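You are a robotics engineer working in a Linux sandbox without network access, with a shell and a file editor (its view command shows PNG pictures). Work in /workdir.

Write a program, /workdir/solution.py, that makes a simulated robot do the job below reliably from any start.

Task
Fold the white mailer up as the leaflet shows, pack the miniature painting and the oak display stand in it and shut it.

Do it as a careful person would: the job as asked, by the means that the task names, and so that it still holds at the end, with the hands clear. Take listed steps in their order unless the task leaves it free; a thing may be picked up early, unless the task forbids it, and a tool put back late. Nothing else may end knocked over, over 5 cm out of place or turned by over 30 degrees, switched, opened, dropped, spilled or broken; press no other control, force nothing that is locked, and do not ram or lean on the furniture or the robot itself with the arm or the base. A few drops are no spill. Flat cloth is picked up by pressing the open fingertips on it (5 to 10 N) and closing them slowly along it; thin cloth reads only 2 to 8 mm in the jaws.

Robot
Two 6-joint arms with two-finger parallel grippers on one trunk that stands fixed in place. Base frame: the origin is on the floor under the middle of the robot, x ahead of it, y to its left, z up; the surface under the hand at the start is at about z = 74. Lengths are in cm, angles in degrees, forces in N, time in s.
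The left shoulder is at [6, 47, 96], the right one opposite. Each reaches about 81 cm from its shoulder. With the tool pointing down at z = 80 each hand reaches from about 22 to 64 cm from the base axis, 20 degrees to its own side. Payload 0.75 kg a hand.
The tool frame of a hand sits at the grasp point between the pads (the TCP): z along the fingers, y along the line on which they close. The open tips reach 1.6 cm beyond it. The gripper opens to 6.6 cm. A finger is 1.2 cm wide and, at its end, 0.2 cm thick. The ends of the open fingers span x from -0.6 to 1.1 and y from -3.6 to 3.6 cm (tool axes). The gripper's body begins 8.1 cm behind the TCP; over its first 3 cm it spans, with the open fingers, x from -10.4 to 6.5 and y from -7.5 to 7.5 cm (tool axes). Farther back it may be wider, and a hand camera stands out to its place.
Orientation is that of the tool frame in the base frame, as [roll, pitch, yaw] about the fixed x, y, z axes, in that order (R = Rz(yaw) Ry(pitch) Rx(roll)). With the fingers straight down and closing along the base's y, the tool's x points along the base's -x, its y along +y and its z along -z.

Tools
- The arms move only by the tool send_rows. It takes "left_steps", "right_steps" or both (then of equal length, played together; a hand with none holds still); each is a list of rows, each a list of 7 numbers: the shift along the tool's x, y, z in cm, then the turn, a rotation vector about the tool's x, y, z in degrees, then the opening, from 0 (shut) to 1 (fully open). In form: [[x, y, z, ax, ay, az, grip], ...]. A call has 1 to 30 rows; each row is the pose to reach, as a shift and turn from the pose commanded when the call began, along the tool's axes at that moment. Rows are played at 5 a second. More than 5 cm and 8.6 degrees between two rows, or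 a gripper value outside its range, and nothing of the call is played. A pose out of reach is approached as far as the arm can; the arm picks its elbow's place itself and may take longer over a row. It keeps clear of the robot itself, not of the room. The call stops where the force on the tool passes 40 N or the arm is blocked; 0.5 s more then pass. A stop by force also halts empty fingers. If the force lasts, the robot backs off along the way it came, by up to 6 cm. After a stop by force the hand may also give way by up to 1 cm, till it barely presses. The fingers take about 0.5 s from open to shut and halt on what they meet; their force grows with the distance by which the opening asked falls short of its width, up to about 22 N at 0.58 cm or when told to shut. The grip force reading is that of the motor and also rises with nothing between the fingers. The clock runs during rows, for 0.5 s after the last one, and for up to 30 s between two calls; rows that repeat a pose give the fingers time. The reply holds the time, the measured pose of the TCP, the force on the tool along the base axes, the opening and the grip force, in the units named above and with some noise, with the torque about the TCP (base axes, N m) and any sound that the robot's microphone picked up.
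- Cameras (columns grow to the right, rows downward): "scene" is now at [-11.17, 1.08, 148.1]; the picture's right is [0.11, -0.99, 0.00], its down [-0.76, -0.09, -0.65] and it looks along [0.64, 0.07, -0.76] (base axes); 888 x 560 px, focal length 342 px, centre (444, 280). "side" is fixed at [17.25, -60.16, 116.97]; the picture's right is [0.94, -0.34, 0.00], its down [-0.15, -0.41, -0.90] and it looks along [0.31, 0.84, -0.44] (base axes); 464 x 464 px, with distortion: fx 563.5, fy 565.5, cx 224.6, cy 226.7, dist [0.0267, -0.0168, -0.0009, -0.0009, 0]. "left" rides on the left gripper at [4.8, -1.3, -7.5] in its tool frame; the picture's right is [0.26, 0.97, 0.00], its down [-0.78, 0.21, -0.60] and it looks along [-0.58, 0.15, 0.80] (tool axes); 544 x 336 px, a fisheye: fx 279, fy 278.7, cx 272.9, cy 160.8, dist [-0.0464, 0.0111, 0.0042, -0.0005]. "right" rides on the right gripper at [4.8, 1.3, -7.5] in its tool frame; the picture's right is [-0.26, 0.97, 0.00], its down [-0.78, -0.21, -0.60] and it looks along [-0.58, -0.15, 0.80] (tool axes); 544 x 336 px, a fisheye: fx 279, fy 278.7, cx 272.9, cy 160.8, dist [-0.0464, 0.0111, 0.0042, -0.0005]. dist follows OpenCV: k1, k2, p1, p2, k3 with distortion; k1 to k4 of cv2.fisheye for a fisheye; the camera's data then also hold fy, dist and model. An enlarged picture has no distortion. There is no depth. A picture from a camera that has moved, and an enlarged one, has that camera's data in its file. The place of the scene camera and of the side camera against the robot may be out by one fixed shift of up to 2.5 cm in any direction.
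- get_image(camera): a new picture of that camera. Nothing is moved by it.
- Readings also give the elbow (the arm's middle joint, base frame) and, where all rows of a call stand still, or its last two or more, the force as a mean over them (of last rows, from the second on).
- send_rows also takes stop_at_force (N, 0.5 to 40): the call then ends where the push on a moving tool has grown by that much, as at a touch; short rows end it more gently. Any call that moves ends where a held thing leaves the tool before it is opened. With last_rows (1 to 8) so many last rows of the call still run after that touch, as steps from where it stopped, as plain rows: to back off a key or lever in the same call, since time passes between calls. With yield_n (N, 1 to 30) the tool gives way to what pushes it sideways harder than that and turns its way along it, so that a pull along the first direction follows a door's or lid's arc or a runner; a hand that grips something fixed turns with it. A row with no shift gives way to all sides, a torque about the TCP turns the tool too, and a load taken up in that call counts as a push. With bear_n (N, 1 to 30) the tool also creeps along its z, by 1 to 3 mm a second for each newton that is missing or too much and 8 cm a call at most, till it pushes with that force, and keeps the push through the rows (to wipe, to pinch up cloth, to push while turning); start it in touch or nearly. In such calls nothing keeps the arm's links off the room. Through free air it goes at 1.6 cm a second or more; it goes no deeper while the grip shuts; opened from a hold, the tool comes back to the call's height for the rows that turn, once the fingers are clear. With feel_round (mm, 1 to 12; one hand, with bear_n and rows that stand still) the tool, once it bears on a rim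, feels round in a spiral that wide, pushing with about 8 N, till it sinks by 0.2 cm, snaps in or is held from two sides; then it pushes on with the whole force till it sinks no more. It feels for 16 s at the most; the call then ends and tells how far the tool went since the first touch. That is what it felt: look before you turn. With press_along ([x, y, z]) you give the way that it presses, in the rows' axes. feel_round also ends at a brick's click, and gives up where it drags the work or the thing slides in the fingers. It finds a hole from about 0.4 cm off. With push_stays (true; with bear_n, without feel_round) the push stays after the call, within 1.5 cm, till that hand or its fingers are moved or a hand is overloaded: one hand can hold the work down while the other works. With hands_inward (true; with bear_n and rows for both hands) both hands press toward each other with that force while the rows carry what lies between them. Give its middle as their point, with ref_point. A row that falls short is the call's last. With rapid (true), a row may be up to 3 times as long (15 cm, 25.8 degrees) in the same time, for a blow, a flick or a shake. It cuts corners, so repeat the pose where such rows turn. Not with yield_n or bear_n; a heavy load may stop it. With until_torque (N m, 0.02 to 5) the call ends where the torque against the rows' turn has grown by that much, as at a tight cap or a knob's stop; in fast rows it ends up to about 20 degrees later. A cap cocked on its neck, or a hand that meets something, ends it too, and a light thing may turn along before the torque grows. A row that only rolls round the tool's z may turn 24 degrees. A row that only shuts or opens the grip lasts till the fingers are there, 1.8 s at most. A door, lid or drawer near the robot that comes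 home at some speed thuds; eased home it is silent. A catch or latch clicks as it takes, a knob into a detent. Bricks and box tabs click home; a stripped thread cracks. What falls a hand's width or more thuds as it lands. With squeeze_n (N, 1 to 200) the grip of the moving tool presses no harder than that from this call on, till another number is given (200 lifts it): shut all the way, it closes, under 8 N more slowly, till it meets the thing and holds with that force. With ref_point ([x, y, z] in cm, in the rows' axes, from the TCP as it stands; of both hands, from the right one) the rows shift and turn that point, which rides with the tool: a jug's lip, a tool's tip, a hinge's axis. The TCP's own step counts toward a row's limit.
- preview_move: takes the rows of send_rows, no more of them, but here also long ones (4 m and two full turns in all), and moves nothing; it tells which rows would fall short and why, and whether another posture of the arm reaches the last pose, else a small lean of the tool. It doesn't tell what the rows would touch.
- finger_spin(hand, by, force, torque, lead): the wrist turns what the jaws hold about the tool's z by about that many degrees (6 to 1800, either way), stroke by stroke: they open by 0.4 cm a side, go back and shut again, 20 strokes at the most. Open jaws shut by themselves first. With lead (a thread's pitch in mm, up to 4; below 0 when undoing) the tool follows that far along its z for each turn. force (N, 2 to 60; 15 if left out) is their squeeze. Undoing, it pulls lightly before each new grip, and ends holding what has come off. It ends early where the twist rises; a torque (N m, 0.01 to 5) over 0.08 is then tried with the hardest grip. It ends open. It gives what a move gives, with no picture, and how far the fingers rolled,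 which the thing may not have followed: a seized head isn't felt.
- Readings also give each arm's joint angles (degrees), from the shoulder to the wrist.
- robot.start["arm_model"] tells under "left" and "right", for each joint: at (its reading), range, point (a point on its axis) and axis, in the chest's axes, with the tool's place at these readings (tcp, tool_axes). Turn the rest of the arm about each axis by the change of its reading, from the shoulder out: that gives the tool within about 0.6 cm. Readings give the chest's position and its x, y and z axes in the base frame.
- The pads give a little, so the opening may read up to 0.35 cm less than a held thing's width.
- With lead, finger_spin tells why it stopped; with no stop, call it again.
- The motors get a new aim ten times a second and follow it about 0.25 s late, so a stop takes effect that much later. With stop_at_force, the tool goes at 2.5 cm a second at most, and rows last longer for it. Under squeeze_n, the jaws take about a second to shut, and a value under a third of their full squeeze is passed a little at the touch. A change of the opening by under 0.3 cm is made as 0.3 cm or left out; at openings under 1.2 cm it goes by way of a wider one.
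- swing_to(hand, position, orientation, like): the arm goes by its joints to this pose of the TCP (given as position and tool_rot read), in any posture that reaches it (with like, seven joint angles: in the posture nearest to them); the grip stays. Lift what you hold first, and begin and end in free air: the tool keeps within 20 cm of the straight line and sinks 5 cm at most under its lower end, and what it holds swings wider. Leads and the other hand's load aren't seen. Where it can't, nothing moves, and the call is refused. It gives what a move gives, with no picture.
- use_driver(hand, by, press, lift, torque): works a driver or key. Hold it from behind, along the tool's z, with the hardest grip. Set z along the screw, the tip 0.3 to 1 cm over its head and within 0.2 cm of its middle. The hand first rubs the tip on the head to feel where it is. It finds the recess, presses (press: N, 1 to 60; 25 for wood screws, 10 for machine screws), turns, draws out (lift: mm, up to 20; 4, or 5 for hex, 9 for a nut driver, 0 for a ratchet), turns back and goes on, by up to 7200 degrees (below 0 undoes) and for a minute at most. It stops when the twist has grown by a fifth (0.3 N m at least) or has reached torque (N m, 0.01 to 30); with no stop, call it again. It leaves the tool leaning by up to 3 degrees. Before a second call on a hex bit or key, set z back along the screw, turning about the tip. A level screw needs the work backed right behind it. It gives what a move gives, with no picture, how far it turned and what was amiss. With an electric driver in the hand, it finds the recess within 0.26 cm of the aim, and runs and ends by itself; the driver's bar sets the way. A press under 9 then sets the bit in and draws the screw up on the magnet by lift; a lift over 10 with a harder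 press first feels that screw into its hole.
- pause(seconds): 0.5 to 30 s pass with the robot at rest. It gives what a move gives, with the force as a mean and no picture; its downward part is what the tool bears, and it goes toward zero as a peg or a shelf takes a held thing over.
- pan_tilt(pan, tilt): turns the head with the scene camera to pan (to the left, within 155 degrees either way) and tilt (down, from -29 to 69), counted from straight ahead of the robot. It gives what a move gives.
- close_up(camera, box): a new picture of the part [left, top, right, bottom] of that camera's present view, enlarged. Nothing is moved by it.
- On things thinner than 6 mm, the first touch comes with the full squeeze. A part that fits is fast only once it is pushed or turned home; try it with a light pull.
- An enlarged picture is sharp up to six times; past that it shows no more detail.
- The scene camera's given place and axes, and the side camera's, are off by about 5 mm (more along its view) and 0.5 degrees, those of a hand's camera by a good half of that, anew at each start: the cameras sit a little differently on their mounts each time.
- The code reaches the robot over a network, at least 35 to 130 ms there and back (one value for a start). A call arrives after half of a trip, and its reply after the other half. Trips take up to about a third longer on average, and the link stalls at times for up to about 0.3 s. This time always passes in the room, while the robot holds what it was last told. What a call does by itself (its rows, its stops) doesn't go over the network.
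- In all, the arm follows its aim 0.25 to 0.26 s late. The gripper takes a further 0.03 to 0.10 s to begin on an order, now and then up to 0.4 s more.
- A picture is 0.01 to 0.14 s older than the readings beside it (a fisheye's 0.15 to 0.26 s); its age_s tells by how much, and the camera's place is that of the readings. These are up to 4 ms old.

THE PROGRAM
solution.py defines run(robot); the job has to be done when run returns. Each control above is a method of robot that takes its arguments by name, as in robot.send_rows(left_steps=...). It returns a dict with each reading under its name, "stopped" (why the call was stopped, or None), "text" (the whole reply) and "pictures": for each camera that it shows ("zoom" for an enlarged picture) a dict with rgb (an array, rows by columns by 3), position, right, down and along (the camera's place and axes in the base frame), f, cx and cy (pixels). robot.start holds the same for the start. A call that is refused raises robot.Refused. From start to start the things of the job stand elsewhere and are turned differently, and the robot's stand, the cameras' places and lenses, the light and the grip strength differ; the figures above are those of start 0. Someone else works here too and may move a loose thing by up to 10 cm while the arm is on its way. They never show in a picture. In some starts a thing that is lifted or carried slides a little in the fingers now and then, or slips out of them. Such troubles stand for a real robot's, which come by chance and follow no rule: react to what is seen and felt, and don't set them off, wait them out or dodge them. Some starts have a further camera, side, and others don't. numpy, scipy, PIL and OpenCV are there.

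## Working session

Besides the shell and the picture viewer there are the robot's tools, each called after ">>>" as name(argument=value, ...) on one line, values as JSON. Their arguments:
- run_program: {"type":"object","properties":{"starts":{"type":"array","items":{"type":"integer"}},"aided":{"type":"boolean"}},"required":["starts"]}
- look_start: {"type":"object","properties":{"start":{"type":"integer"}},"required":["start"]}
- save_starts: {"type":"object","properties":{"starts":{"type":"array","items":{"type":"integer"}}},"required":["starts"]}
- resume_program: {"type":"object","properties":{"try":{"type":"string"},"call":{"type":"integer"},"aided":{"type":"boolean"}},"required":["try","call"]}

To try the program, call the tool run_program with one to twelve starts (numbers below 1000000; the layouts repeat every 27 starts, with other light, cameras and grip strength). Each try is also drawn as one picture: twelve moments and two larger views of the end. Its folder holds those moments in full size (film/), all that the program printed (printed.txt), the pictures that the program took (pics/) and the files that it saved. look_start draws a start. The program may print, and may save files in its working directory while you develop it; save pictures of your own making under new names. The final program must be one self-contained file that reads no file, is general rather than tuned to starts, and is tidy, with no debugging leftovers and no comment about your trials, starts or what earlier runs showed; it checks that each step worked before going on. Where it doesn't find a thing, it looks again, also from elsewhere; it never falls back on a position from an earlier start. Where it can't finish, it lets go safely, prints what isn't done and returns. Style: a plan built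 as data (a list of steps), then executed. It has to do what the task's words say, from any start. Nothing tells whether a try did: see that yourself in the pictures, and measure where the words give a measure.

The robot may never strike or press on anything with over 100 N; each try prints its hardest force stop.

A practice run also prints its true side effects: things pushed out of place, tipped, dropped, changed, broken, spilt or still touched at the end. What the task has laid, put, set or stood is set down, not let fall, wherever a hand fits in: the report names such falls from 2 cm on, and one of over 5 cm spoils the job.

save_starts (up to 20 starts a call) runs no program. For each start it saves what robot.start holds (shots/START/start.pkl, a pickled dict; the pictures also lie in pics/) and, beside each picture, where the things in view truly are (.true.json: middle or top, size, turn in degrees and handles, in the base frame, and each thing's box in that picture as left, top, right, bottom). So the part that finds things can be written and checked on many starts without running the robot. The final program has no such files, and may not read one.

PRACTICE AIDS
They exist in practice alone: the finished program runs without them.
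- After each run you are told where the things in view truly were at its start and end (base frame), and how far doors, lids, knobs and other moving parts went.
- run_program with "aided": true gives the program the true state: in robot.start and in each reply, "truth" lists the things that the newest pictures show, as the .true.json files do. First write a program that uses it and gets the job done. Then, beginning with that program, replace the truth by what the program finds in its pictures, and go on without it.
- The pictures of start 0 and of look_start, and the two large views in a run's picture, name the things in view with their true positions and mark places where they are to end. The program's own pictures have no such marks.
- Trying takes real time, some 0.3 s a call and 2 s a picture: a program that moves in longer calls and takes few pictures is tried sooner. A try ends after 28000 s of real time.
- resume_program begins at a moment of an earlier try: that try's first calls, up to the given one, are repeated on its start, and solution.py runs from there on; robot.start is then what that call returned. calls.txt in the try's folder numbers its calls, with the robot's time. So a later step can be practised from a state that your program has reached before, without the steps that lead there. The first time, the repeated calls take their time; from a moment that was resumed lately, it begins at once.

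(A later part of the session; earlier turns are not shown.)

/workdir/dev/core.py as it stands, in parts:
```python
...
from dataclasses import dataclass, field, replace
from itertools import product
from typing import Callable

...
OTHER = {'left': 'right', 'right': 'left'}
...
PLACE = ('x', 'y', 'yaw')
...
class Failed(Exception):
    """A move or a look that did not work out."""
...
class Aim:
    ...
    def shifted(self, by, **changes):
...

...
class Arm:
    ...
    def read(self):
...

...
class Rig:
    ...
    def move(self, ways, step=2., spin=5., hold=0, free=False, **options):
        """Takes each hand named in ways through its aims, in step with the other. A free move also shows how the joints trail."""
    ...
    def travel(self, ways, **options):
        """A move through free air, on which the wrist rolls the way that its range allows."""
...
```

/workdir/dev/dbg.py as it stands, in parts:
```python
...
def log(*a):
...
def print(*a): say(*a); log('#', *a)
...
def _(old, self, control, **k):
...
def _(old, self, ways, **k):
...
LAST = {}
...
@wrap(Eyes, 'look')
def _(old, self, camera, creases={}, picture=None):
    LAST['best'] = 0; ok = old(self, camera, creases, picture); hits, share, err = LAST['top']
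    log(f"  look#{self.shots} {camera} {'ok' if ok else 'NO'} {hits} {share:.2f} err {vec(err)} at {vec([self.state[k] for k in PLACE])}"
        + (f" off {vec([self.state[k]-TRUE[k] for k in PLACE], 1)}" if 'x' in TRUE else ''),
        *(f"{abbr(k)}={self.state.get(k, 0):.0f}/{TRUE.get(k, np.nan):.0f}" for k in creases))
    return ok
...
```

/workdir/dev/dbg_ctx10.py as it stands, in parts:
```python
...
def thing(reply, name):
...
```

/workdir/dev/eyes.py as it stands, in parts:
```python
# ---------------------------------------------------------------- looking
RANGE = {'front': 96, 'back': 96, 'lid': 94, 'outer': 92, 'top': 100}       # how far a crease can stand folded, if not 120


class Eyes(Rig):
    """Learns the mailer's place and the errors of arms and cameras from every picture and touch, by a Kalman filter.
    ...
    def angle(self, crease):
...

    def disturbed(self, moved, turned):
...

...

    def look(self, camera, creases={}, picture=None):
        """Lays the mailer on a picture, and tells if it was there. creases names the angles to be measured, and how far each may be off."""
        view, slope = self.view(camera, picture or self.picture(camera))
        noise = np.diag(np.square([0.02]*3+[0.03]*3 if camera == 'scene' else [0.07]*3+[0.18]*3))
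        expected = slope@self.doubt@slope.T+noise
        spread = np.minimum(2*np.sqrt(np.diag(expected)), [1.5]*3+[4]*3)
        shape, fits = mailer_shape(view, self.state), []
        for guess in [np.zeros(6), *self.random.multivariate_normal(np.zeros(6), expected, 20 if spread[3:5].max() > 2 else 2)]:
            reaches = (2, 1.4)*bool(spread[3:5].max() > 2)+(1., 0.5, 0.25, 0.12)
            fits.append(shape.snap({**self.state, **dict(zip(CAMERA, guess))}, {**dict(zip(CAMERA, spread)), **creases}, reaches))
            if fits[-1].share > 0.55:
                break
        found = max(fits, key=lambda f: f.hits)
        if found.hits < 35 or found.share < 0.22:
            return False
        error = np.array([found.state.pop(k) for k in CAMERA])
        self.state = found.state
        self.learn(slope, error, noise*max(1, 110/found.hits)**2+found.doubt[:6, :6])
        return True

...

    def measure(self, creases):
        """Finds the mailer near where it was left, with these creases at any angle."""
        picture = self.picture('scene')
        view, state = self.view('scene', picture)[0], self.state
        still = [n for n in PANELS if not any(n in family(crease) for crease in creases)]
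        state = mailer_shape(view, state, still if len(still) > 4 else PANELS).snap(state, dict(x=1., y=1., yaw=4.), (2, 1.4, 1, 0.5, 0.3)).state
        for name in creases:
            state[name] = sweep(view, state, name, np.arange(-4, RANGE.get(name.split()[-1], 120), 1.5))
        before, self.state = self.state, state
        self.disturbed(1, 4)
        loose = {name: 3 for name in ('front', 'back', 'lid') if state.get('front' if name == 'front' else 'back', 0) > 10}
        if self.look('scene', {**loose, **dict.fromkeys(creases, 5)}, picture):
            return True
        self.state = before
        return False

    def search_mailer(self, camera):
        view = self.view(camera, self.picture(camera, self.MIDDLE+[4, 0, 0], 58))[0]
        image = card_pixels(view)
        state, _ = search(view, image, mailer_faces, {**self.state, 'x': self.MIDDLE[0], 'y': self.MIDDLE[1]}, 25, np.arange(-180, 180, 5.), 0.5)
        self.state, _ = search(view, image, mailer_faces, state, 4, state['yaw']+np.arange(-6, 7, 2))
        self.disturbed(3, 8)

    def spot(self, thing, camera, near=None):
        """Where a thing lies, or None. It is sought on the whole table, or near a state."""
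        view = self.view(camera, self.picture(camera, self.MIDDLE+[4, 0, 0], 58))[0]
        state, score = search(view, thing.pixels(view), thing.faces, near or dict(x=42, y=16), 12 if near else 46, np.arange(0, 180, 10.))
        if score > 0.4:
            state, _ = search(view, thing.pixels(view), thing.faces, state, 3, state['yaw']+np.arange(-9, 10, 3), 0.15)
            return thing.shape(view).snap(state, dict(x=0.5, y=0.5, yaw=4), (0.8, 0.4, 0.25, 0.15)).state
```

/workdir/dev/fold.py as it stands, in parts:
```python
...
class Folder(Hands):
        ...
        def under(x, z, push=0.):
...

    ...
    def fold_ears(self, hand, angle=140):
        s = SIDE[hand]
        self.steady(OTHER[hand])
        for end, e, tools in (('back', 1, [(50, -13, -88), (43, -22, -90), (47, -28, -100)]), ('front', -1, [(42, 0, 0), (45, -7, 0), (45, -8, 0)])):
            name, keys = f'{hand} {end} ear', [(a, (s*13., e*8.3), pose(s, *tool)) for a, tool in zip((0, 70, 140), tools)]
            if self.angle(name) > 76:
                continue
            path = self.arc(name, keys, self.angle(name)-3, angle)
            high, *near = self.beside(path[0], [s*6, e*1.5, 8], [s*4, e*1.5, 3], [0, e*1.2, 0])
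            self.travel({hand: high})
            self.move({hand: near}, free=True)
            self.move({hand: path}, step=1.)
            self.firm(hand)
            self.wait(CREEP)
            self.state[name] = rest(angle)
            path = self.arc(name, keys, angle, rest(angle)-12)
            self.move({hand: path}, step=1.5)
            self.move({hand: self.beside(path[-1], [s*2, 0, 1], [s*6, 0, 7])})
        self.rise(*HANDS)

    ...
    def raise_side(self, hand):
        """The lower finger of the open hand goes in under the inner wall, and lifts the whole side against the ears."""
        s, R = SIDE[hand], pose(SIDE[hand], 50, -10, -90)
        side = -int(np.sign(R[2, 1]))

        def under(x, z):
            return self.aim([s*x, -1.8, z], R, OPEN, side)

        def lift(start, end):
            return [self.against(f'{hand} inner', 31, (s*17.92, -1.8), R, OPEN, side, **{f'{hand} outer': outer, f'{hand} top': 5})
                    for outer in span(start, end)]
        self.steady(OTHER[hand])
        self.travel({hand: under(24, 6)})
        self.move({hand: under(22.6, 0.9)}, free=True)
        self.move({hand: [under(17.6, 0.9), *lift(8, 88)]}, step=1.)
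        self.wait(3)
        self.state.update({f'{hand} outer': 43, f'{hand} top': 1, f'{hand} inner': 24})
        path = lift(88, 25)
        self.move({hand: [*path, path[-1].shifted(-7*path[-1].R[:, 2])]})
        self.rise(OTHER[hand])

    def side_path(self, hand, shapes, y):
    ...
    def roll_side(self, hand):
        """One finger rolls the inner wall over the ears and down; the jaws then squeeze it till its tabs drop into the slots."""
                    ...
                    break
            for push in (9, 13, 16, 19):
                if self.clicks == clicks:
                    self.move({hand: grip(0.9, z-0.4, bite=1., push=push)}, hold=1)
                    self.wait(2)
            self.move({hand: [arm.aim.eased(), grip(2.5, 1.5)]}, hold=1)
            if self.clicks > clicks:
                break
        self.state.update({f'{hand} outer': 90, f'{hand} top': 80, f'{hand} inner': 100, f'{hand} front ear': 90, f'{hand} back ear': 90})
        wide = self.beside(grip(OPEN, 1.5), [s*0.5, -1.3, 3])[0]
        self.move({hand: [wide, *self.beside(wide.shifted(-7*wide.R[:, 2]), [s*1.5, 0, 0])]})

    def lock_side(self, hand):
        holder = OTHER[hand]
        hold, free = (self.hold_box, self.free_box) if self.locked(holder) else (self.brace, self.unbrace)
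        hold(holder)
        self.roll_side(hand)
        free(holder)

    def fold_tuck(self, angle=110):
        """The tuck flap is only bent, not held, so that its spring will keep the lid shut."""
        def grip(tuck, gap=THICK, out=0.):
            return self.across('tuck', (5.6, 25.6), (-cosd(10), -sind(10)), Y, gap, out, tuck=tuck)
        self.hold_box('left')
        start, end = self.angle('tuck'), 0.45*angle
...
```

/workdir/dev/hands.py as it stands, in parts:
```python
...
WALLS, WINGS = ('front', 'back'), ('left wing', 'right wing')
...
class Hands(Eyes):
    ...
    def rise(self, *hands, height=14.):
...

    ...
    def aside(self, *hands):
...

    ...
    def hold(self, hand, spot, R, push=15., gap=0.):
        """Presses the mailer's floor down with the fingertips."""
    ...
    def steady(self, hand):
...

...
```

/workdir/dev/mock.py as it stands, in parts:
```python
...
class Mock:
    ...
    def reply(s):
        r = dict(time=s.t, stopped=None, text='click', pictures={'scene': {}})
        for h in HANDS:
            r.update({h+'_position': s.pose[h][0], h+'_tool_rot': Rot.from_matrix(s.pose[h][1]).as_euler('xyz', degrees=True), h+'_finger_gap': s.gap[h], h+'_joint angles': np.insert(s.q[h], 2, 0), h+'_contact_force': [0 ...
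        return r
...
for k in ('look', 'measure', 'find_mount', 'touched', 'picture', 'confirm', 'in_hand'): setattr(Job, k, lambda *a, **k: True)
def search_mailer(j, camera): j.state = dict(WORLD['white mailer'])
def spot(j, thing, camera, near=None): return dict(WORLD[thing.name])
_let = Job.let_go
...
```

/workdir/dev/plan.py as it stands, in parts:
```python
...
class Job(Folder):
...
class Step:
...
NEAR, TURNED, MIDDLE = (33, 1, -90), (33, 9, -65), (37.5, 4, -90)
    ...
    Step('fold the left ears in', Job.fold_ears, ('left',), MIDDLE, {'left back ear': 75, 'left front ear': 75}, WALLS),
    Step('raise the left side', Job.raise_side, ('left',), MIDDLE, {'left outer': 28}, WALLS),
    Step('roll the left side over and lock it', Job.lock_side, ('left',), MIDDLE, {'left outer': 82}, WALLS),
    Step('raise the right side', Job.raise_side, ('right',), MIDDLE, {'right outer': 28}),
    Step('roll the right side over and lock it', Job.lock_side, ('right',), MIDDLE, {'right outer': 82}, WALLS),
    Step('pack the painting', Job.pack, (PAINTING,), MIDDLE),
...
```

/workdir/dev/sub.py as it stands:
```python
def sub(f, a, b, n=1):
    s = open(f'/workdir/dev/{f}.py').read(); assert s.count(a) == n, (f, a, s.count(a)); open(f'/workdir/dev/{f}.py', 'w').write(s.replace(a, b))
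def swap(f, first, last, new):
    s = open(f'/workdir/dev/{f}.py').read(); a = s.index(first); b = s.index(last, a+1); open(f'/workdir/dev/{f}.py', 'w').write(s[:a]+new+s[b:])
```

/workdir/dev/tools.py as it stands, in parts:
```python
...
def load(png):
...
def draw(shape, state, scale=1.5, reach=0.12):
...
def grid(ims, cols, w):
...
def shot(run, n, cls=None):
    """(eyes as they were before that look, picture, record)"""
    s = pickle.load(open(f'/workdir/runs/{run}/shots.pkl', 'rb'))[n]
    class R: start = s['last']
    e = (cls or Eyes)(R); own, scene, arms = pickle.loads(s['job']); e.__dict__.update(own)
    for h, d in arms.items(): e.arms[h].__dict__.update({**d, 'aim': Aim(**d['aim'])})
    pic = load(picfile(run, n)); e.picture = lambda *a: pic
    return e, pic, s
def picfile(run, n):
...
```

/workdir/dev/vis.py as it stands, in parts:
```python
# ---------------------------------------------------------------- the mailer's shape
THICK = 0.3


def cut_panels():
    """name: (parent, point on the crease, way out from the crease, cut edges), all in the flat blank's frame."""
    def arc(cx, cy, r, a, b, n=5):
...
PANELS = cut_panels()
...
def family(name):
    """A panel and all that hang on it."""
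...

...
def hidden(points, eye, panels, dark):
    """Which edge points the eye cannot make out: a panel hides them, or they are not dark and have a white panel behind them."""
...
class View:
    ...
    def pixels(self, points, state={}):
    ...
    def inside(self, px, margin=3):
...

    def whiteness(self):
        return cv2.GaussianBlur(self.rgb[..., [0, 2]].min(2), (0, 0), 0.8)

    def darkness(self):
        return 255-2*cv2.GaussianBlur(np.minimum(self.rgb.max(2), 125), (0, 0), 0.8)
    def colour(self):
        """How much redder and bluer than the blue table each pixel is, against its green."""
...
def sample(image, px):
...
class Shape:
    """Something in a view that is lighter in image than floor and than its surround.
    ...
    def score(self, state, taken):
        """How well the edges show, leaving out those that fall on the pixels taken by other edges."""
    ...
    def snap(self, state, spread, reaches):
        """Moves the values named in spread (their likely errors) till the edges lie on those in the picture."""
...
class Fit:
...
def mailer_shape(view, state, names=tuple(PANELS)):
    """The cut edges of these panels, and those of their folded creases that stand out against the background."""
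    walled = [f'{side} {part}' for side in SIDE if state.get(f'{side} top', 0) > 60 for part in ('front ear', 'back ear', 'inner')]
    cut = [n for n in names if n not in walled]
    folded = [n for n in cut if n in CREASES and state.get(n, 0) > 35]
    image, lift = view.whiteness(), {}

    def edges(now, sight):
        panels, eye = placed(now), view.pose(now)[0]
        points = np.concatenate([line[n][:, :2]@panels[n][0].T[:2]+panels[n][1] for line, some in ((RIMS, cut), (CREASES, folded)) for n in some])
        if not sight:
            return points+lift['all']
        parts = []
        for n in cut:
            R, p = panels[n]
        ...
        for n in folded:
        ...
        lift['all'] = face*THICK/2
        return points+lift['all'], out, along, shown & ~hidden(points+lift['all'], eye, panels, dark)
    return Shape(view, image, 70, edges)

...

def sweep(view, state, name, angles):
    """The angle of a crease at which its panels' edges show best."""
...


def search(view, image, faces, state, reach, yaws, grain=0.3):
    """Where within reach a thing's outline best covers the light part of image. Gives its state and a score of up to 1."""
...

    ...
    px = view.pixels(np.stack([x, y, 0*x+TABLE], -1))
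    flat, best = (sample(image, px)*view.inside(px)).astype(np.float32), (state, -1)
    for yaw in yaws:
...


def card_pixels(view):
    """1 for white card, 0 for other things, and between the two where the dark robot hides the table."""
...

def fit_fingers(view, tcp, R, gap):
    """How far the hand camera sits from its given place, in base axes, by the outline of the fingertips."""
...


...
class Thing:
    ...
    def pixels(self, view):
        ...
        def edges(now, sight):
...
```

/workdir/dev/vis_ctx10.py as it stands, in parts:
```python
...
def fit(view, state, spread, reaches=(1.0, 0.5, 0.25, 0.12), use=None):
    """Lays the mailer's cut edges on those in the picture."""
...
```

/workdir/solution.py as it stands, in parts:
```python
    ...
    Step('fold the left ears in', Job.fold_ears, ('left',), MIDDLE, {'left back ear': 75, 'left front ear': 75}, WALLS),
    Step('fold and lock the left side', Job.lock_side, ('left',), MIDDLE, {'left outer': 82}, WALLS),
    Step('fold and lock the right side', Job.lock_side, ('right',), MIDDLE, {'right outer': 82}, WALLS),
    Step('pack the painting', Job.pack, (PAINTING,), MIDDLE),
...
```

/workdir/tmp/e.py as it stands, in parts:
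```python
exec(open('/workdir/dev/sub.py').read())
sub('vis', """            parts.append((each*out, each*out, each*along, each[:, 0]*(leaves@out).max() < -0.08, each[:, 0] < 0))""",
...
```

```bash
cd /workdir && cat > /tmp/ed.py <<'EOF'
exec(open('/workdir/dev/sub.py').read())
swap('vis', 'def sweep(', 'def search(', '''def sweep(view, state, name):
    """The angle of a crease at which its panels' edges show best; for a side's outer crease, also those of its other two."""
    others, *_, shown = mailer_shape(view, state, [n for n in PANELS if n not in family(name)]).edges(state, True)
    taken = view.pixels(others[shown])
    if name.endswith('outer'):
        shapes = [dict(zip(family(name), angles)) for angles in [LOCKED]+[(outer, *bend) for outer in range(0, 76, 3) for bend in BENDS]]
        return max(shapes, key=lambda shape: mailer_shape(view, {**state, **shape}, family(name)).score({**state, **shape}, taken))
    angles = np.arange(-4, RANGE.get(name, 120), 1.5)
    shape = mailer_shape(view, {**state, name: max(angles)}, family(name))
    scores = np.array([shape.score({**state, name: a}, taken) for a in angles])+0.4*(np.abs(angles-state.get(name, 0)) < 12)
    return {name: angles[(scores > scores.max()-0.3) & (np.abs(angles-angles[scores.argmax()]) < 15)].mean()}


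''')
sub('vis', "THICK = 0.3\n", '''THICK = 0.3
RANGE = {'front': 96, 'back': 96, 'lid': 94}                  # how far a crease can stand folded, if not 120
LOCKED = (90, 80, 100)                                        # the outer, top and inner creases of a locked side
BENDS = ((1, 23), (8, 35), (20, 48), (34, 70), (46, 55))      # how the top and inner creases of an open side may stand
''')
sub('eyes', "RANGE = {'front': 96, 'back': 96, 'lid': 94, 'outer': 92, 'top': 100}       # how far a crease can stand folded, if not 120\n\n\n", "")
sub('fold', "self.state.update({f'{hand} outer': 90, f'{hand} top': 80, f'{hand} inner': 100, f'{hand} front ear': 90, f'{hand} back ear': 90})",
    "self.state.update(zip(family(f'{hand} outer'), LOCKED), **{f'{hand} {end} ear': 90 for end in WALLS})")
swap('eyes', '    def measure(', '    def search_mailer(', '''    def measure(self, creases):
        """Finds the mailer near where it was left, with these creases at any angle."""
        picture = self.picture('scene')
        view, before = self.view('scene', picture)[0], self.state
        still = [n for n in PANELS if not any(n in family(crease) for crease in creases)]
        shape = mailer_shape(view, before, still if len(still) > 4 else PANELS)
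        guesses = [before, search(view, card_pixels(view), mailer_faces, before, 11, before['yaw']+np.arange(-24, 25, 3.), 0.4)[0]]
        guesses += [{**guess, **{k: guess[k]+self.random.normal(0, off) for k, off in zip(PLACE, (1, 1, 3))}} for guess in guesses*3]
        state = max((shape.snap(guess, dict(x=1., y=1., yaw=4.), (2, 1.4, 1, 0.5, 0.3)) for guess in guesses), key=lambda fit: fit.hits).state
        for name in creases:
            state.update(sweep(view, state, name))
        self.state = state
        self.disturbed(1, 4)
        loose = {name: 3 for name in ('front', 'back', 'lid') if state.get('front' if name == 'front' else 'back', 0) > 10}
        bends = {n: 6 for name in creases if name.endswith('outer') and state[name] < 80 for n in family(name)}
        if self.look('scene', {**loose, **bends, **dict.fromkeys(creases, 5)}, picture, 0.4):
            return True
        self.state = before
        return False

''')
sub('eyes', "def look(self, camera, creases={}, picture=None):", "def look(self, camera, creases={}, picture=None, least=0.22):")
sub('eyes', "found.share < 0.22", "found.share < least")
sub('dbg', '''def _(old, self, camera, creases={}, picture=None):
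    LAST['best'] = 0; ok = old(self, camera, creases, picture);''', '''def _(old, self, camera, creases={}, *a):
    LAST['best'] = 0; ok = old(self, camera, creases, *a);''')
sub('vis', "flat, best = (sample(image, px)*view.inside(px)).astype(np.float32), (state, -1)", "flat, best = np.where(view.inside(px), sample(image, px), 0.5).astype(np.float32), (state, -1)")
EOF
python3 /tmp/ed.py && cat > /tmp/t1.py <<'EOF'
exec(open('/workdir/dev/tools.py').read())
import time, re
for st in (0, 1, 2, 3, 7, 8, 12):
  run = f'062_start{st}'
  for l in open(f'/workdir/runs/{run}/log.txt'):
    m = re.match(r'  look#(\d+) scene (\w+) (\d+) ([\d.]+) .* off (\S+) (.*)', l)
    if not m or float(m[4]) > 0.6: continue
    n = int(m[1]); e, pic, s = shot(run, n); T = s['true']
    cre = [k for k, a in (('front', ' f='), ('back', ' b='), ('left outer', 'Lout=')) if a in ' '+m[6]]
    t0 = time.time()
    if not e.state: continue
    ok = e.measure(cre)
    print(run, n, m[4], 'off was', m[5], '->', ok, np.round([e.state[k]-T[k] for k in PLACE], 1), [f'{k}={e.state[k]:.0f}/{T[k]:.0f}' for c in cre for k in (family(c) if 'outer' in c else [c])], '%.1fs' % (time.time()-t0))
EOF
python3 /tmp/t1.py
```

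```text
062_start1 52 0.50 off was -0.1,-0.0,-0.7 -> False [-0.2 -0.3 -0.7] ['front=75/92', 'back=81/85'] 1.0s
062_start1 53 0.32 off was -0.3,0.7,-0.4 -> True [-0.2  0.  -0.7] ['front=91/92', 'back=86/85'] 0.9s
062_start1 56 0.51 off was -0.2,-0.1,-1.0 -> True [-0.2 -0.1 -1. ] ['front=90/91', 'back=89/88'] 0.9s
062_start1 57 0.40 off was -1.4,-0.3,-0.1 -> True [-0.2 -0.1 -0. ] ['front=75/75', 'back=83/82', 'left outer=44/42', 'left top=37/35', 'left inner=71/72'] 1.5s
062_start1 60 0.47 off was -0.3,-0.0,-0.5 -> True [-0.3 -0.  -0.5] ['front=77/78', 'back=92/92'] 0.8s
062_start2 55 0.34 off was -0.5,0.9,-0.2 -> False [-0.7  0.4  0.4] ['front=72/92', 'back=81/85'] 0.9s
062_start2 56 0.34 off was -0.5,0.9,-0.4 -> False [-0.5  0.9 -0.2] ['front=91/92', 'back=78/85'] 0.9s
062_start2 60 0.42 off was -0.4,0.6,0.5 -> True [-0.4  0.7  0.6] ['front=91/92', 'back=81/87'] 1.0s
062_start2 61 0.52 off was -0.4,0.2,0.6 -> True [-0.4  0.2  0.6] ['front=91/92', 'back=87/87'] 1.0s
062_start2 62 0.37 off was -2.3,0.4,0.3 -> True [-0.6  0.4  0.2] ['front=72/72', 'back=82/82', 'left outer=51/51', 'left top=45/54', 'left inner=54/38'] 1.7s
062_start2 65 0.37 off was -0.6,0.7,0.7 -> False [-2.3  0.4  1.2] ['front=87/74', 'back=75/88'] 0.9s
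062_start3 55 0.52 off was 0.3,-0.1,-0.6 -> True [ 0.3 -0.1 -0.5] ['front=91/92', 'back=92/91'] 1.2s
062_start3 60 0.58 off was 0.3,-0.2,-0.6 -> True [ 0.3 -0.2 -0.6] ['front=92/92', 'back=87/87'] 0.9s
062_start7 55 0.56 off was -0.2,-0.1,-1.2 -> True [-0.2 -0.1 -1.2] ['front=93/92', 'back=76/74'] 1.0s
062_start7 56 0.55 off was -0.3,-0.2,-0.5 -> True [-0.3 -0.2 -0.5] ['front=92/92', 'back=78/76'] 1.1s
062_start8 39 0.58 off was 0.5,-0.7,-1.5 -> True [ 0.5 -0.7 -1.5] ['front=3/2'] 0.8s
062_start8 43 0.02 off was 0.0,-25.5,14.7 -> False [  0.1 -25.4  14.3] ['front=85/80'] 0.9s
062_start8 45 0.48 off was 1.5,-1.0,-3.6 -> True [ 1.5  0.5 -3.9] ['front=79/80'] 0.8s
062_start8 46 0.52 off was 1.5,-1.0,-3.6 -> True [ 1.5 -1.  -3.6] ['front=79/80', 'back=-1/-1'] 1.1s
062_start8 47 0.52 off was 1.5,-1.0,-3.6 -> True [ 1.5 -1.  -3.6] ['front=79/80', 'back=-1/-1'] 1.1s
062_start8 48 0.52 off was 1.5,-1.0,-3.6 -> True [ 1.5 -1.  -3.6] ['front=79/80', 'back=-1/-1'] 1.1s
062_start12 64 0.39 off was -0.3,0.3,0.4 -> False [-0.4  0.3  0.5] ['front=81/90', 'back=81/88'] 1.2s
062_start12 67 0.43 off was -0.2,0.6,0.4 -> True [-0.2  0.6  0.2] ['front=92/92', 'back=90/88'] 1.1s
062_start12 68 0.09 off was -3.8,-4.8,17.1 -> True [-0.3  0.2  0.1] ['front=81/80', 'back=80/78', 'left outer=18/16', 'left top=3/8', 'left inner=24/20'] 1.9s
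062_start12 70 0.49 off was -0.6,0.2,1.1 -> True [-0.3  0.2  0. ] ['front=80/80', 'back=80/78', 'left outer=18/16', 'left top=4/8', 'left inner=24/20'] 1.8s
062_start12 73 0.36 off was -0.4,0.3,1.0 -> False [-0.5  0.2  2. ] ['front=84/91', 'back=78/90'] 1.1s
```

```bash
cd /workdir && cat > /tmp/t2.py <<'EOF'
exec(open('/workdir/dev/tools.py').read())
ims=[]
for run, n in [('062_start1',52),('062_start2',55),('062_start12',64),('062_start0',57)]:
    e, pic, s = shot(run, n); T = s['true']
    st = {**e.state, **{k: T[k] for k in T if k in PANELS}}
    view = e.view('scene', pic)[0]
    f = mailer_shape(view, st).snap(st, dict(x=1., y=1., yaw=4.), (2, 1.4, 1, .5, .3, .15))
    print(run, n, f.hits, f.share, {k: round(v) for k, v in e.state.items() if k in PANELS}, {k: round(T[k]) for k in e.state if k in PANELS})
    ims.append(draw(mailer_shape(view, f.state), f.state)[150:750, 200:1130])
grid(ims, 2, 800)
EOF
python3 /tmp/t2.py
```

```text
062_start1 52 159 0.4035532994923858 {'left inner': 100, 'right inner': 23, 'left wing': 15, 'front': 75, 'back': 81, 'lid': 1, 'right back ear': 81, 'right front ear': 86, 'left back ear': 90, 'left front ear': 90, 'left outer': 52, 'left top': 80} {'left inner': 72, 'right inner': 22, 'left wing': 12, 'front': 92, 'back': 85, 'lid': 0, 'right back ear': 91, 'right front ear': 84, 'left back ear': 81, 'left front ear': 88, 'left outer': 41, 'left top': 34}
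062_start2 55 152 0.3848101265822785 {'left inner': 100, 'right inner': 20, 'left wing': 15, 'front': 72, 'back': 81, 'lid': 1, 'right back ear': 79, 'right front ear': 80, 'left back ear': 90, 'left front ear': 90, 'left outer': 50, 'left top': 80} {'left inner': 72, 'right inner': 20, 'left wing': 13, 'front': 92, 'back': 85, 'lid': 0, 'right back ear': 90, 'right front ear': 82, 'left back ear': 85, 'left front ear': 88, 'left outer': 41, 'left top': 34}
062_start12 64 200 0.5181347150259067 {'left inner': 24, 'right inner': 24, 'left wing': 10, 'front': 81, 'back': 81, 'lid': -2, 'right back ear': 79, 'right front ear': 91, 'left back ear': 84, 'left front ear': 82, 'left outer': 30, 'left top': 1} {'left inner': 25, 'right inner': 22, 'left wing': 16, 'front': 90, 'back': 88, 'lid': -1, 'right back ear': 90, 'right front ear': 87, 'left back ear': 84, 'left front ear': 83, 'left outer': 21, 'left top': 1}
062_start0 57 224 0.5803108808290155 {'left inner': 22, 'right inner': 22, 'left wing': 11, 'front': 73, 'back': 70, 'lid': 0, 'right back ear': 80, 'right front ear': 84, 'left back ear': 84, 'left front ear': 85} {'left inner': 22, 'right inner': 21, 'left wing': 12, 'front': 90, 'back': 85, 'lid': -1, 'right back ear': 90, 'right front ear': 86, 'left back ear': 84, 'left front ear': 85}
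```

View /workdir/tmp/a.png

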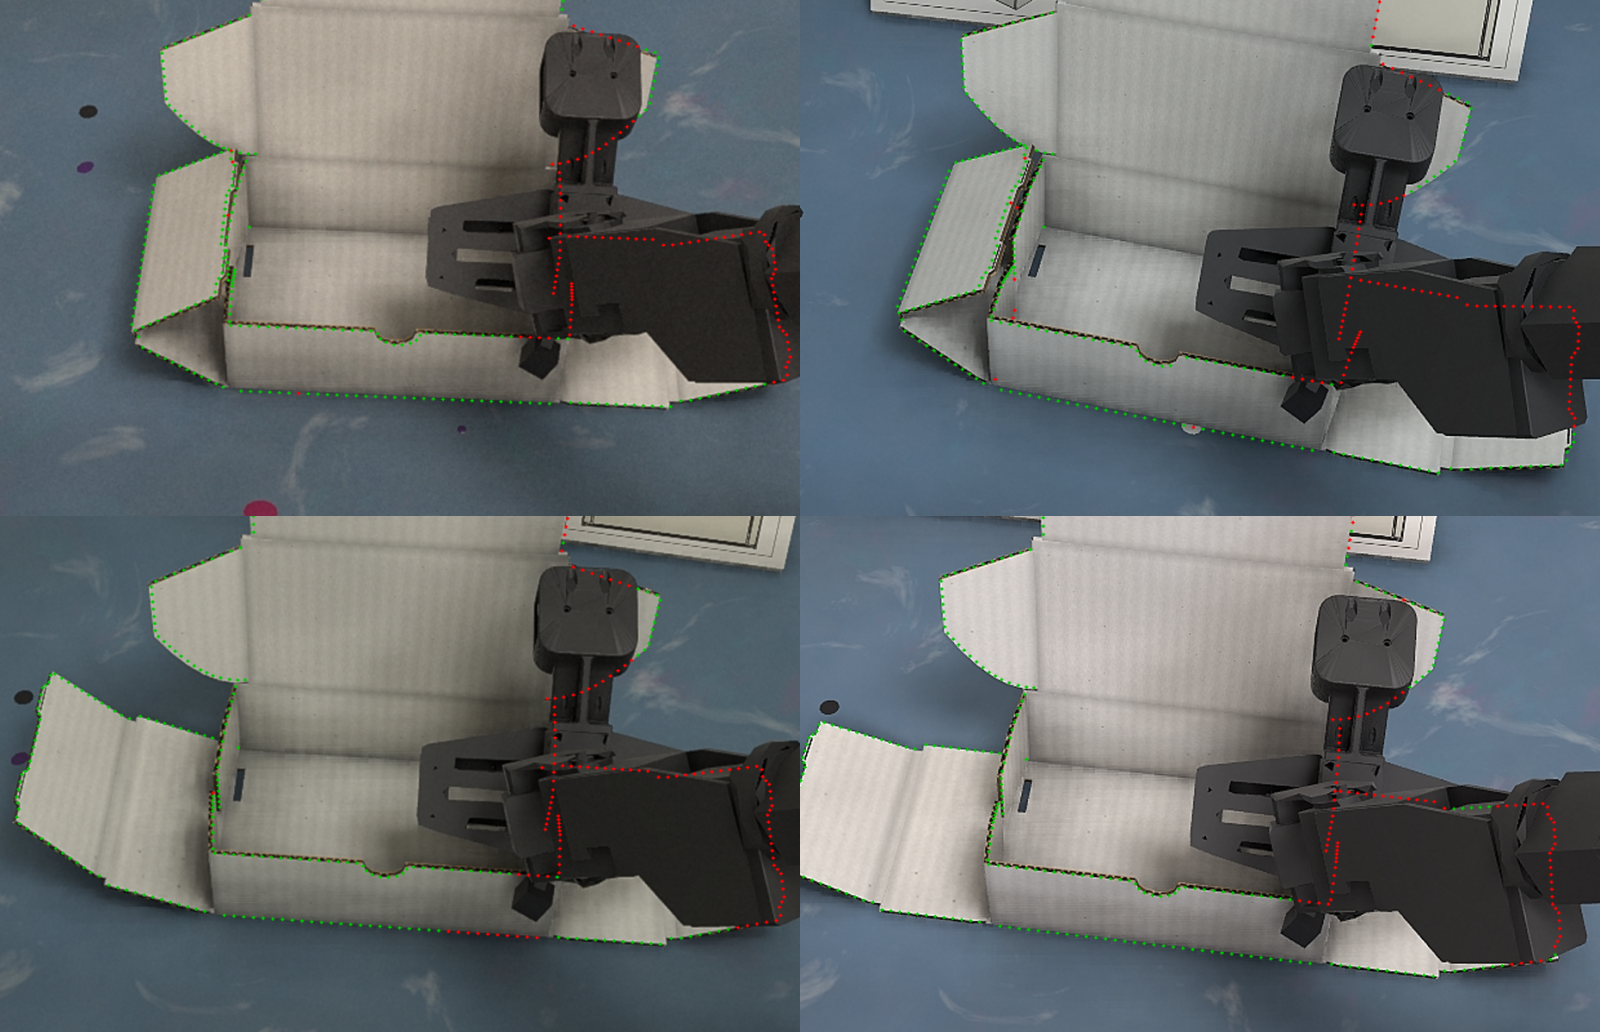

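```bash
cd /workdir && cat > /tmp/ed.py <<'EOF'
exec(open('/workdir/dev/sub.py').read())
sub('vis', "    image, lift = view.whiteness(), {}\n", "    lift = {}\n")
sub('vis', "        return points+lift['all'], out, along, shown & ~hidden(points+lift['all'], eye, panels, dark)\n    return Shape(view, image, 70, edges)",
    "        points += lift['all']\n        return points, out, along, shown & ~hidden(points, eye, panels, dark) & (sample(view.lit, view.pixels(points, now)[None])[0] > 70)\n    return Shape(view, view.whiteness, 70, edges)")
sub('vis', '''    def whiteness(self):
        return cv2.GaussianBlur(self.rgb[..., [0, 2]].min(2), (0, 0), 0.8)

''', '''    @cached_property
    def whiteness(self):
        return cv2.GaussianBlur(self.rgb[..., [0, 2]].min(2), (0, 0), 0.8)

    @cached_property
    def lit(self):
        """Low where the dark robot is in the way."""
        return cv2.dilate(cv2.GaussianBlur(self.rgb.max(2), (0, 0), 1.5), np.ones((7, 7), np.uint8))

''')
sub('core', "from itertools import product\n", "from functools import cached_property\nfrom itertools import product\n")
sub('plan', '''    Step('raise the left side', Job.raise_side, ('left',), MIDDLE, {'left outer': 28}, WALLS),
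    Step('roll the left side over and lock it',''', '''    Step('fold and lock the left side',''')
sub('plan', '''    Step('raise the right side', Job.raise_side, ('right',), MIDDLE, {'right outer': 28}),
    Step('roll the right side over and lock it',''', '''    Step('fold and lock the right side',''')
sub('fold', '''        self.steady(OTHER[hand])
        self.travel({hand: under(24, 6)})
''', '''        self.travel({hand: under(24, 6)})
''')
sub('fold', '''        self.move({hand: [*path, path[-1].shifted(-7*path[-1].R[:, 2])]})
        self.rise(OTHER[hand])
''', '''        self.move({hand: [*path, path[-1].shifted(-7*path[-1].R[:, 2])]})
        self.aside(hand)
''')
sub('fold', '''        hold(holder)
        self.roll_side(hand)
''', '''        hold(holder)
        for _ in range(3):
            if self.measure([f'{hand} outer']) and self.angle(f'{hand} outer') > 26:
                break
            self.raise_side(hand)
        else:
            raise Failed(f'the {hand} side does not stay up')
        self.roll_side(hand)
''')
EOF
python3 /tmp/ed.py && python3 /tmp/t1.py
```

```text
062_start1 52 0.50 off was -0.1,-0.0,-0.7 -> True [-0.2  0.7 -0.4] ['front=91/92', 'back=85/85'] 1.0s
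062_start1 53 0.32 off was -0.3,0.7,-0.4 -> True [-0.2  0.  -0.7] ['front=91/92', 'back=86/85'] 0.9s
062_start1 56 0.51 off was -0.2,-0.1,-1.0 -> True [-0.2 -0.1 -1. ] ['front=90/91', 'back=89/88'] 0.8s
062_start1 57 0.40 off was -1.4,-0.3,-0.1 -> True [-0.2 -0.1 -0. ] ['front=75/75', 'back=83/82', 'left outer=44/42', 'left top=37/35', 'left inner=71/72'] 1.4s
062_start1 60 0.47 off was -0.3,-0.0,-0.5 -> True [-0.3 -0.  -0.5] ['front=77/78', 'back=92/92'] 0.8s
062_start2 55 0.34 off was -0.5,0.9,-0.2 -> True [-0.5  0.9 -0.2] ['front=91/92', 'back=78/85'] 0.9s
062_start2 56 0.34 off was -0.5,0.9,-0.4 -> True [-0.5  0.3 -0.2] ['front=91/92', 'back=78/85'] 0.9s
062_start2 60 0.42 off was -0.4,0.6,0.5 -> True [-0.5  0.3  0.7] ['front=91/92', 'back=88/87'] 0.8s
062_start2 61 0.52 off was -0.4,0.2,0.6 -> True [-0.4  0.2  0.6] ['front=91/92', 'back=88/87'] 0.8s
062_start2 62 0.37 off was -2.3,0.4,0.3 -> True [-0.6  0.4  0.2] ['front=72/72', 'back=82/82', 'left outer=51/51', 'left top=45/54', 'left inner=54/38'] 1.3s
062_start2 65 0.37 off was -0.6,0.7,0.7 -> True [-0.6  0.6  0.6] ['front=74/74', 'back=87/88'] 0.8s
062_start3 55 0.52 off was 0.3,-0.1,-0.6 -> True [ 0.3 -0.1 -0.6] ['front=91/92', 'back=92/91'] 1.0s
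062_start3 60 0.58 off was 0.3,-0.2,-0.6 -> True [ 0.3 -0.2 -0.6] ['front=92/92', 'back=87/87'] 0.8s
062_start7 55 0.56 off was -0.2,-0.1,-1.2 -> True [-0.2 -0.1 -1.2] ['front=93/92', 'back=76/74'] 0.9s
062_start7 56 0.55 off was -0.3,-0.2,-0.5 -> True [-0.3 -0.2 -0.5] ['front=92/92', 'back=78/76'] 0.9s
062_start8 39 0.58 off was 0.5,-0.7,-1.5 -> True [ 0.5 -0.7 -1.5] ['front=3/2'] 0.7s
062_start8 43 0.02 off was 0.0,-25.5,14.7 -> False [  0.1 -25.4  14.3] ['front=85/80'] 0.8s
062_start8 45 0.48 off was 1.5,-1.0,-3.6 -> True [ 1.5  0.5 -3.9] ['front=79/80'] 0.8s
062_start8 46 0.52 off was 1.5,-1.0,-3.6 -> True [ 1.5 -1.  -3.6] ['front=79/80', 'back=-1/-1'] 1.0s
062_start8 47 0.52 off was 1.5,-1.0,-3.6 -> True [ 1.5 -1.  -3.6] ['front=79/80', 'back=-1/-1'] 0.9s
062_start8 48 0.52 off was 1.5,-1.0,-3.6 -> True [ 1.5 -1.  -3.6] ['front=79/80', 'back=-1/-1'] 0.9s
062_start12 64 0.39 off was -0.3,0.3,0.4 -> True [-0.3  0.3  0.4] ['front=91/90', 'back=90/88'] 1.0s
062_start12 67 0.43 off was -0.2,0.6,0.4 -> True [-0.2  0.6  0.3] ['front=92/92', 'back=90/88'] 0.9s
062_start12 68 0.09 off was -3.8,-4.8,17.1 -> True [-0.3  0.2  0.1] ['front=81/80', 'back=80/78', 'left outer=18/16', 'left top=3/8', 'left inner=24/20'] 1.5s
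062_start12 70 0.49 off was -0.6,0.2,1.1 -> True [-0.3  0.2  0. ] ['front=80/80', 'back=80/78', 'left outer=18/16', 'left top=4/8', 'left inner=24/20'] 1.6s
062_start12 73 0.36 off was -0.4,0.3,1.0 -> True [-0.4  0.3  1. ] ['front=93/91', 'back=91/90'] 1.1s
```

```bash
cd /workdir && cat > /tmp/ed.py <<'EOF'
exec(open('/workdir/dev/sub.py').read())
swap('eyes', '    def spot(', '            return thing.shape', '''    def spot(self, thing, camera, near=None):
        """Where a thing lies, or None. It is sought by its colour on the whole table, or as what is not table near a state."""
        view = self.view(camera, self.picture(camera, self.MIDDLE+[4, 0, 0], 58))[0]
        image = solid_pixels(view) if near else thing.pixels(view)
        state, score = search(view, image, thing.faces, near or dict(x=42, y=16), 4 if near else 46, np.arange(0, 180, 10.))
        if score > 0.4:
            state, _ = search(view, image, thing.faces, state, 3, state['yaw']+np.arange(-9, 10, 3), 0.15)
''')
sub('vis', '''def fit_fingers(''', '''def solid_pixels(view):
    """The same, with 1 for all that is not the table."""
    return 0.5+(np.clip((view.colour()[0]-0.1)/0.06, 0, 1)-0.5)*np.clip((view.rgb.max(2)-60)/25, 0, 1)


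def fit_fingers(''')
EOF
python3 /tmp/ed.py && cat > /tmp/t3.py <<'EOF'
exec(open('/workdir/dev/tools.py').read())
import re
TH = {'painting': Thing('miniature painting', (10, 5, 1.8), 0., 'left', (42, 49), (-2.6, 0.55)), 'stand': Thing('oak display stand', (7, 4.2, 1.7), -0.48, 'right', (48, -25.5), (3.2, 0.8))}
ims=[]
for st in (0, 1, 2, 3, 5, 7, 8, 12):
  run = f'062_start{st}'; prev = {}
  for l in open(f'/workdir/runs/{run}/log.txt'):
    m = re.match(r'  spot#(\d+) (\w+) (\w+) (\S+)(.*)true (\S+)', l)
    if not m: continue
    if m[3] == 'scene':
        if m[4] != 'None': prev[m[2]] = dict(zip(PLACE, map(float, m[4].split(','))))
        continue
    e, pic, s = shot(run, int(m[1])); th = TH[m[2]]
    got = e.spot(th, m[3], prev[m[2]]); view = e.view(m[3], pic)[0]
    sc = search(view, solid_pixels(view), th.faces, prev[m[2]], 4, np.arange(0, 180, 10.))[1]
    f = got and th.shape(view).snap(got, dict(x=.1, y=.1, yaw=1), (0.15,))
    print(run, m[1], m[2], 'was', m[4], 'now', got and np.round([got[k] for k in PLACE], 2), 'true', m[6], 'score %.2f' % sc, f and (f.hits, round(f.share, 2)))
EOF
python3 /tmp/t3.py
```

```text
062_start0 16 stand was 42.04,-14.51,-0.41 now [ 42.04 -14.51  -0.44] true 42.0,-13.7,74.8,179 score 0.78 (np.int64(64), np.float64(0.89))
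062_start0 17 stand was 42.00,-14.52,-0.63 now [ 42.   -14.52  -0.64] true 42.0,-13.7,74.8,179 score 0.75 (np.int64(77), np.float64(0.92))
062_start0 20 painting was 29.72,46.68,116.62 now [ 29.71  46.69 115.41] true 29.4,47.2,74.9,117 score 0.57 (np.int64(53), np.float64(0.74))
062_start0 21 painting was 29.65,46.71,116.99 now [ 29.64  46.71 116.98] true 29.4,47.2,74.9,117 score 0.63 (np.int64(69), np.float64(0.92))
062_start0 64 painting was None now [43.02 49.28  0.01] true 42.0,49.6,74.9,-180 score 0.59 (np.int64(39), np.float64(0.49))
062_start0 67 painting was None now [42.69 49.26 -0.03] true 42.0,49.6,74.9,-180 score 0.61 (np.int64(37), np.float64(0.48))
062_start0 70 painting was 42.16,49.27,0.12 now [42.99 49.27  0.3 ] true 42.0,49.6,74.9,-180 score 0.60 (np.int64(37), np.float64(0.45))
062_start0 71 painting was 42.16,49.25,-0.08 now [43.14 49.29  0.15] true 42.0,49.6,74.9,-180 score 0.56 (np.int64(51), np.float64(0.64))
062_start0 79 stand was 48.11,-25.69,-0.80 now [ 48.11 -25.69  -0.81] true 48.1,-25.0,74.8,179 score 0.70 (np.int64(49), np.float64(0.7))
062_start0 80 stand was 48.11,-25.74,-0.76 now [ 48.12 -25.74  -0.77] true 48.1,-25.0,74.8,179 score 0.66 (np.int64(62), np.float64(0.84))
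062_start1 16 stand was 43.28,-16.47,93.65 now [ 43.17 -16.49  93.63] true 43.7,-16.2,74.8,94 score 0.66 (np.int64(52), np.float64(0.68))
062_start1 17 stand was 43.22,-16.49,93.53 now [ 43.23 -16.49  93.53] true 43.7,-16.2,74.8,94 score 0.54 (np.int64(72), np.float64(0.92))
062_start1 20 painting was 43.00,48.56,133.07 now [ 42.99  48.56 133.11] true 42.9,48.8,74.9,-47 score 0.61 (np.int64(65), np.float64(0.87))
062_start1 21 painting was 42.92,48.64,132.71 now [ 42.92  48.64 132.58] true 42.9,48.8,74.9,-47 score 0.61 (np.int64(70), np.float64(0.9))
062_start2 16 stand was 32.98,-24.11,71.16 now [ 32.93 -24.1   72.46] true 33.1,-24.4,74.8,71 score 0.81 (np.int64(63), np.float64(0.75))
062_start2 17 stand was 32.89,-24.09,72.07 now [ 32.92 -24.09  71.16] true 33.1,-24.4,74.8,71 score 0.76 (np.int64(68), np.float64(0.81))
062_start2 20 painting was 42.54,48.45,16.56 now [42.54 48.45 16.56] true 43.4,48.2,74.9,16 score 0.64 (np.int64(70), np.float64(0.95))
062_start2 21 painting was 42.47,48.36,15.91 now [43.   48.51 15.92] true 43.4,48.2,74.9,16 score 0.59 (np.int64(56), np.float64(0.71))
062_start3 16 stand was 60.15,-11.02,85.33 now [ 60.15 -11.02  85.34] true 60.1,-10.6,74.8,86 score 0.52 (np.int64(70), np.float64(0.86))
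062_start3 17 stand was 60.10,-11.00,84.88 now [ 60.1  -11.    84.89] true 60.1,-10.6,74.8,86 score 0.52 (np.int64(71), np.float64(0.85))
062_start3 20 painting was 38.43,40.52,58.66 now [38.43 40.53 58.68] true 37.7,41.0,74.9,-121 score 0.70 (np.int64(59), np.float64(0.69))
062_start3 21 painting was 38.40,40.48,58.79 now [38.39 40.5  59.5 ] true 37.7,41.0,74.9,-121 score 0.67 (np.int64(72), np.float64(0.9))
062_start5 16 stand was 40.47,-23.32,153.38 now [ 40.47 -23.32 153.38] true 40.2,-23.5,74.8,154 score 0.72 (np.int64(49), np.float64(0.64))
062_start5 17 stand was 40.48,-23.25,153.82 now [ 40.46 -23.31 153.55] true 40.2,-23.5,74.8,154 score 0.70 (np.int64(64), np.float64(0.86))
062_start5 20 painting was None now [26.19 46.97 75.08] true 25.9,46.7,74.9,76 score 0.70 (np.int64(64), np.float64(0.85))
062_start5 23 painting was None now [26.18 46.96 74.94] true 25.9,46.7,74.9,76 score 0.70 (np.int64(60), np.float64(0.81))
062_start5 26 painting was None now [26.21 46.99 75.12] true 25.9,46.7,74.9,76 score 0.71 (np.int64(61), np.float64(0.81))
062_start5 29 painting was None now [26.17 46.96 75.18] true 25.9,46.7,74.9,76 score 0.69 (np.int64(60), np.float64(0.8))
062_start7 16 stand was 35.29,-18.13,39.86 now [ 35.29 -18.13  39.87] true 35.8,-17.9,74.8,41 score 0.81 (np.int64(45), np.float64(0.62))
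062_start7 17 stand was 35.23,-18.05,40.32 now [ 35.27 -18.1   40.12] true 35.8,-17.9,74.8,41 score 0.82 (np.int64(70), np.float64(0.88))
062_start7 20 painting was None now [28.76 43.08 88.2 ] true 28.4,43.5,74.9,88 score 0.67 (np.int64(67), np.float64(0.88))
062_start7 23 painting was None now [28.76 43.11 88.25] true 28.4,43.5,74.9,88 score 0.69 (np.int64(67), np.float64(0.88))
062_start7 26 painting was 28.77,43.10,88.20 now [28.78 43.1  88.19] true 28.4,43.5,74.9,88 score 0.69 (np.int64(64), np.float64(0.84))
062_start7 27 painting was 28.79,43.08,88.15 now [28.79 43.08 88.15] true 28.4,43.5,74.9,88 score 0.68 (np.int64(71), np.float64(0.93))
062_start7 65 painting was 42.40,49.19,1.20 now [42.4  49.19  1.18] true 41.8,49.7,74.9,1 score 0.68 (np.int64(53), np.float64(0.7))
062_start7 66 painting was 42.37,49.17,1.01 now [42.37 49.17  1.01] true 41.8,49.7,74.9,1 score 0.68 (np.int64(72), np.float64(0.95))
062_start7 74 stand was 48.43,-25.43,1.98 now [ 48.45 -25.49   1.  ] true 48.9,-25.2,74.8,2 score 0.79 (np.int64(48), np.float64(0.75))
062_start7 75 stand was 48.42,-25.42,1.23 now [ 48.42 -25.41   1.45] true 48.9,-25.2,74.8,2 score 0.75 (np.int64(57), np.float64(0.85))
062_start8 16 stand was 49.44,-17.43,146.63 now [ 49.44 -17.43 146.62] true 49.2,-16.5,74.8,-32 score 0.68 (np.int64(45), np.float64(0.63))
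062_start8 17 stand was 49.45,-17.36,147.15 now [ 49.45 -17.37 146.99] true 49.2,-16.5,74.8,-32 score 0.64 (np.int64(66), np.float64(0.92))
062_start8 20 painting was 41.94,41.28,143.76 now [ 41.94  41.28 143.79] true 40.9,42.3,74.9,-36 score 0.66 (np.int64(61), np.float64(0.78))
062_start8 21 painting was 41.91,41.28,143.53 now [ 41.91  41.28 143.51] true 40.9,42.3,74.9,-36 score 0.64 (np.int64(78), np.float64(0.96))
062_start12 16 stand was 26.90,-19.80,170.80 now [ 26.9  -19.8  170.79] true 26.8,-19.8,74.8,-9 score 0.53 (np.int64(59), np.float64(0.7))
062_start12 17 stand was 26.92,-19.74,171.05 now [ 26.92 -19.79 170.51] true 26.8,-19.8,74.8,-9 score 0.40 (np.int64(71), np.float64(0.92))
062_start12 20 painting was None now [ 54.39  36.48 133.28] true 54.8,36.6,74.9,-46 score 0.60 (np.int64(54), np.float64(0.73))
062_start12 23 painting was None now [ 54.37  36.47 133.47] true 54.8,36.6,74.9,-46 score 0.53 (np.int64(54), np.float64(0.74))
062_start12 26 painting was 54.46,36.45,133.54 now [ 54.46  36.45 133.55] true 54.8,36.6,74.9,-46 score 0.54 (np.int64(55), np.float64(0.74))
062_start12 27 painting was 54.50,36.39,133.75 now [ 54.5   36.39 133.73] true 54.8,36.6,74.9,-46 score 0.50 (np.int64(72), np.float64(0.96))
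```

```bash
cd /workdir && cat > /tmp/t4.py <<'EOF'
exec(open('/workdir/dev/tools.py').read())
ims=[]
for run, ns in (('062_start0', range(70, 84)), ('062_start7', range(66, 86))):
    S = pickle.load(open(f'/workdir/runs/{run}/shots.pkl', 'rb'))
    for n in ns:
        if S[n]['camera'] != 'scene' and S[n]['last'][S[n]['camera']+'_finger_gap'] < 5.2 and S[n]['last'][S[n]['camera']+'_finger_gap'] > 3.8:
            im = cv2.imread(picfile(run, n)); cv2.putText(im, f'{run} {n}', (5, 20), 0, 0.6, (0, 255, 255), 2); ims.append(im)
grid(ims, 3, 520); print(len(ims))
EOF
python3 /tmp/t4.py
```

```text
8
```

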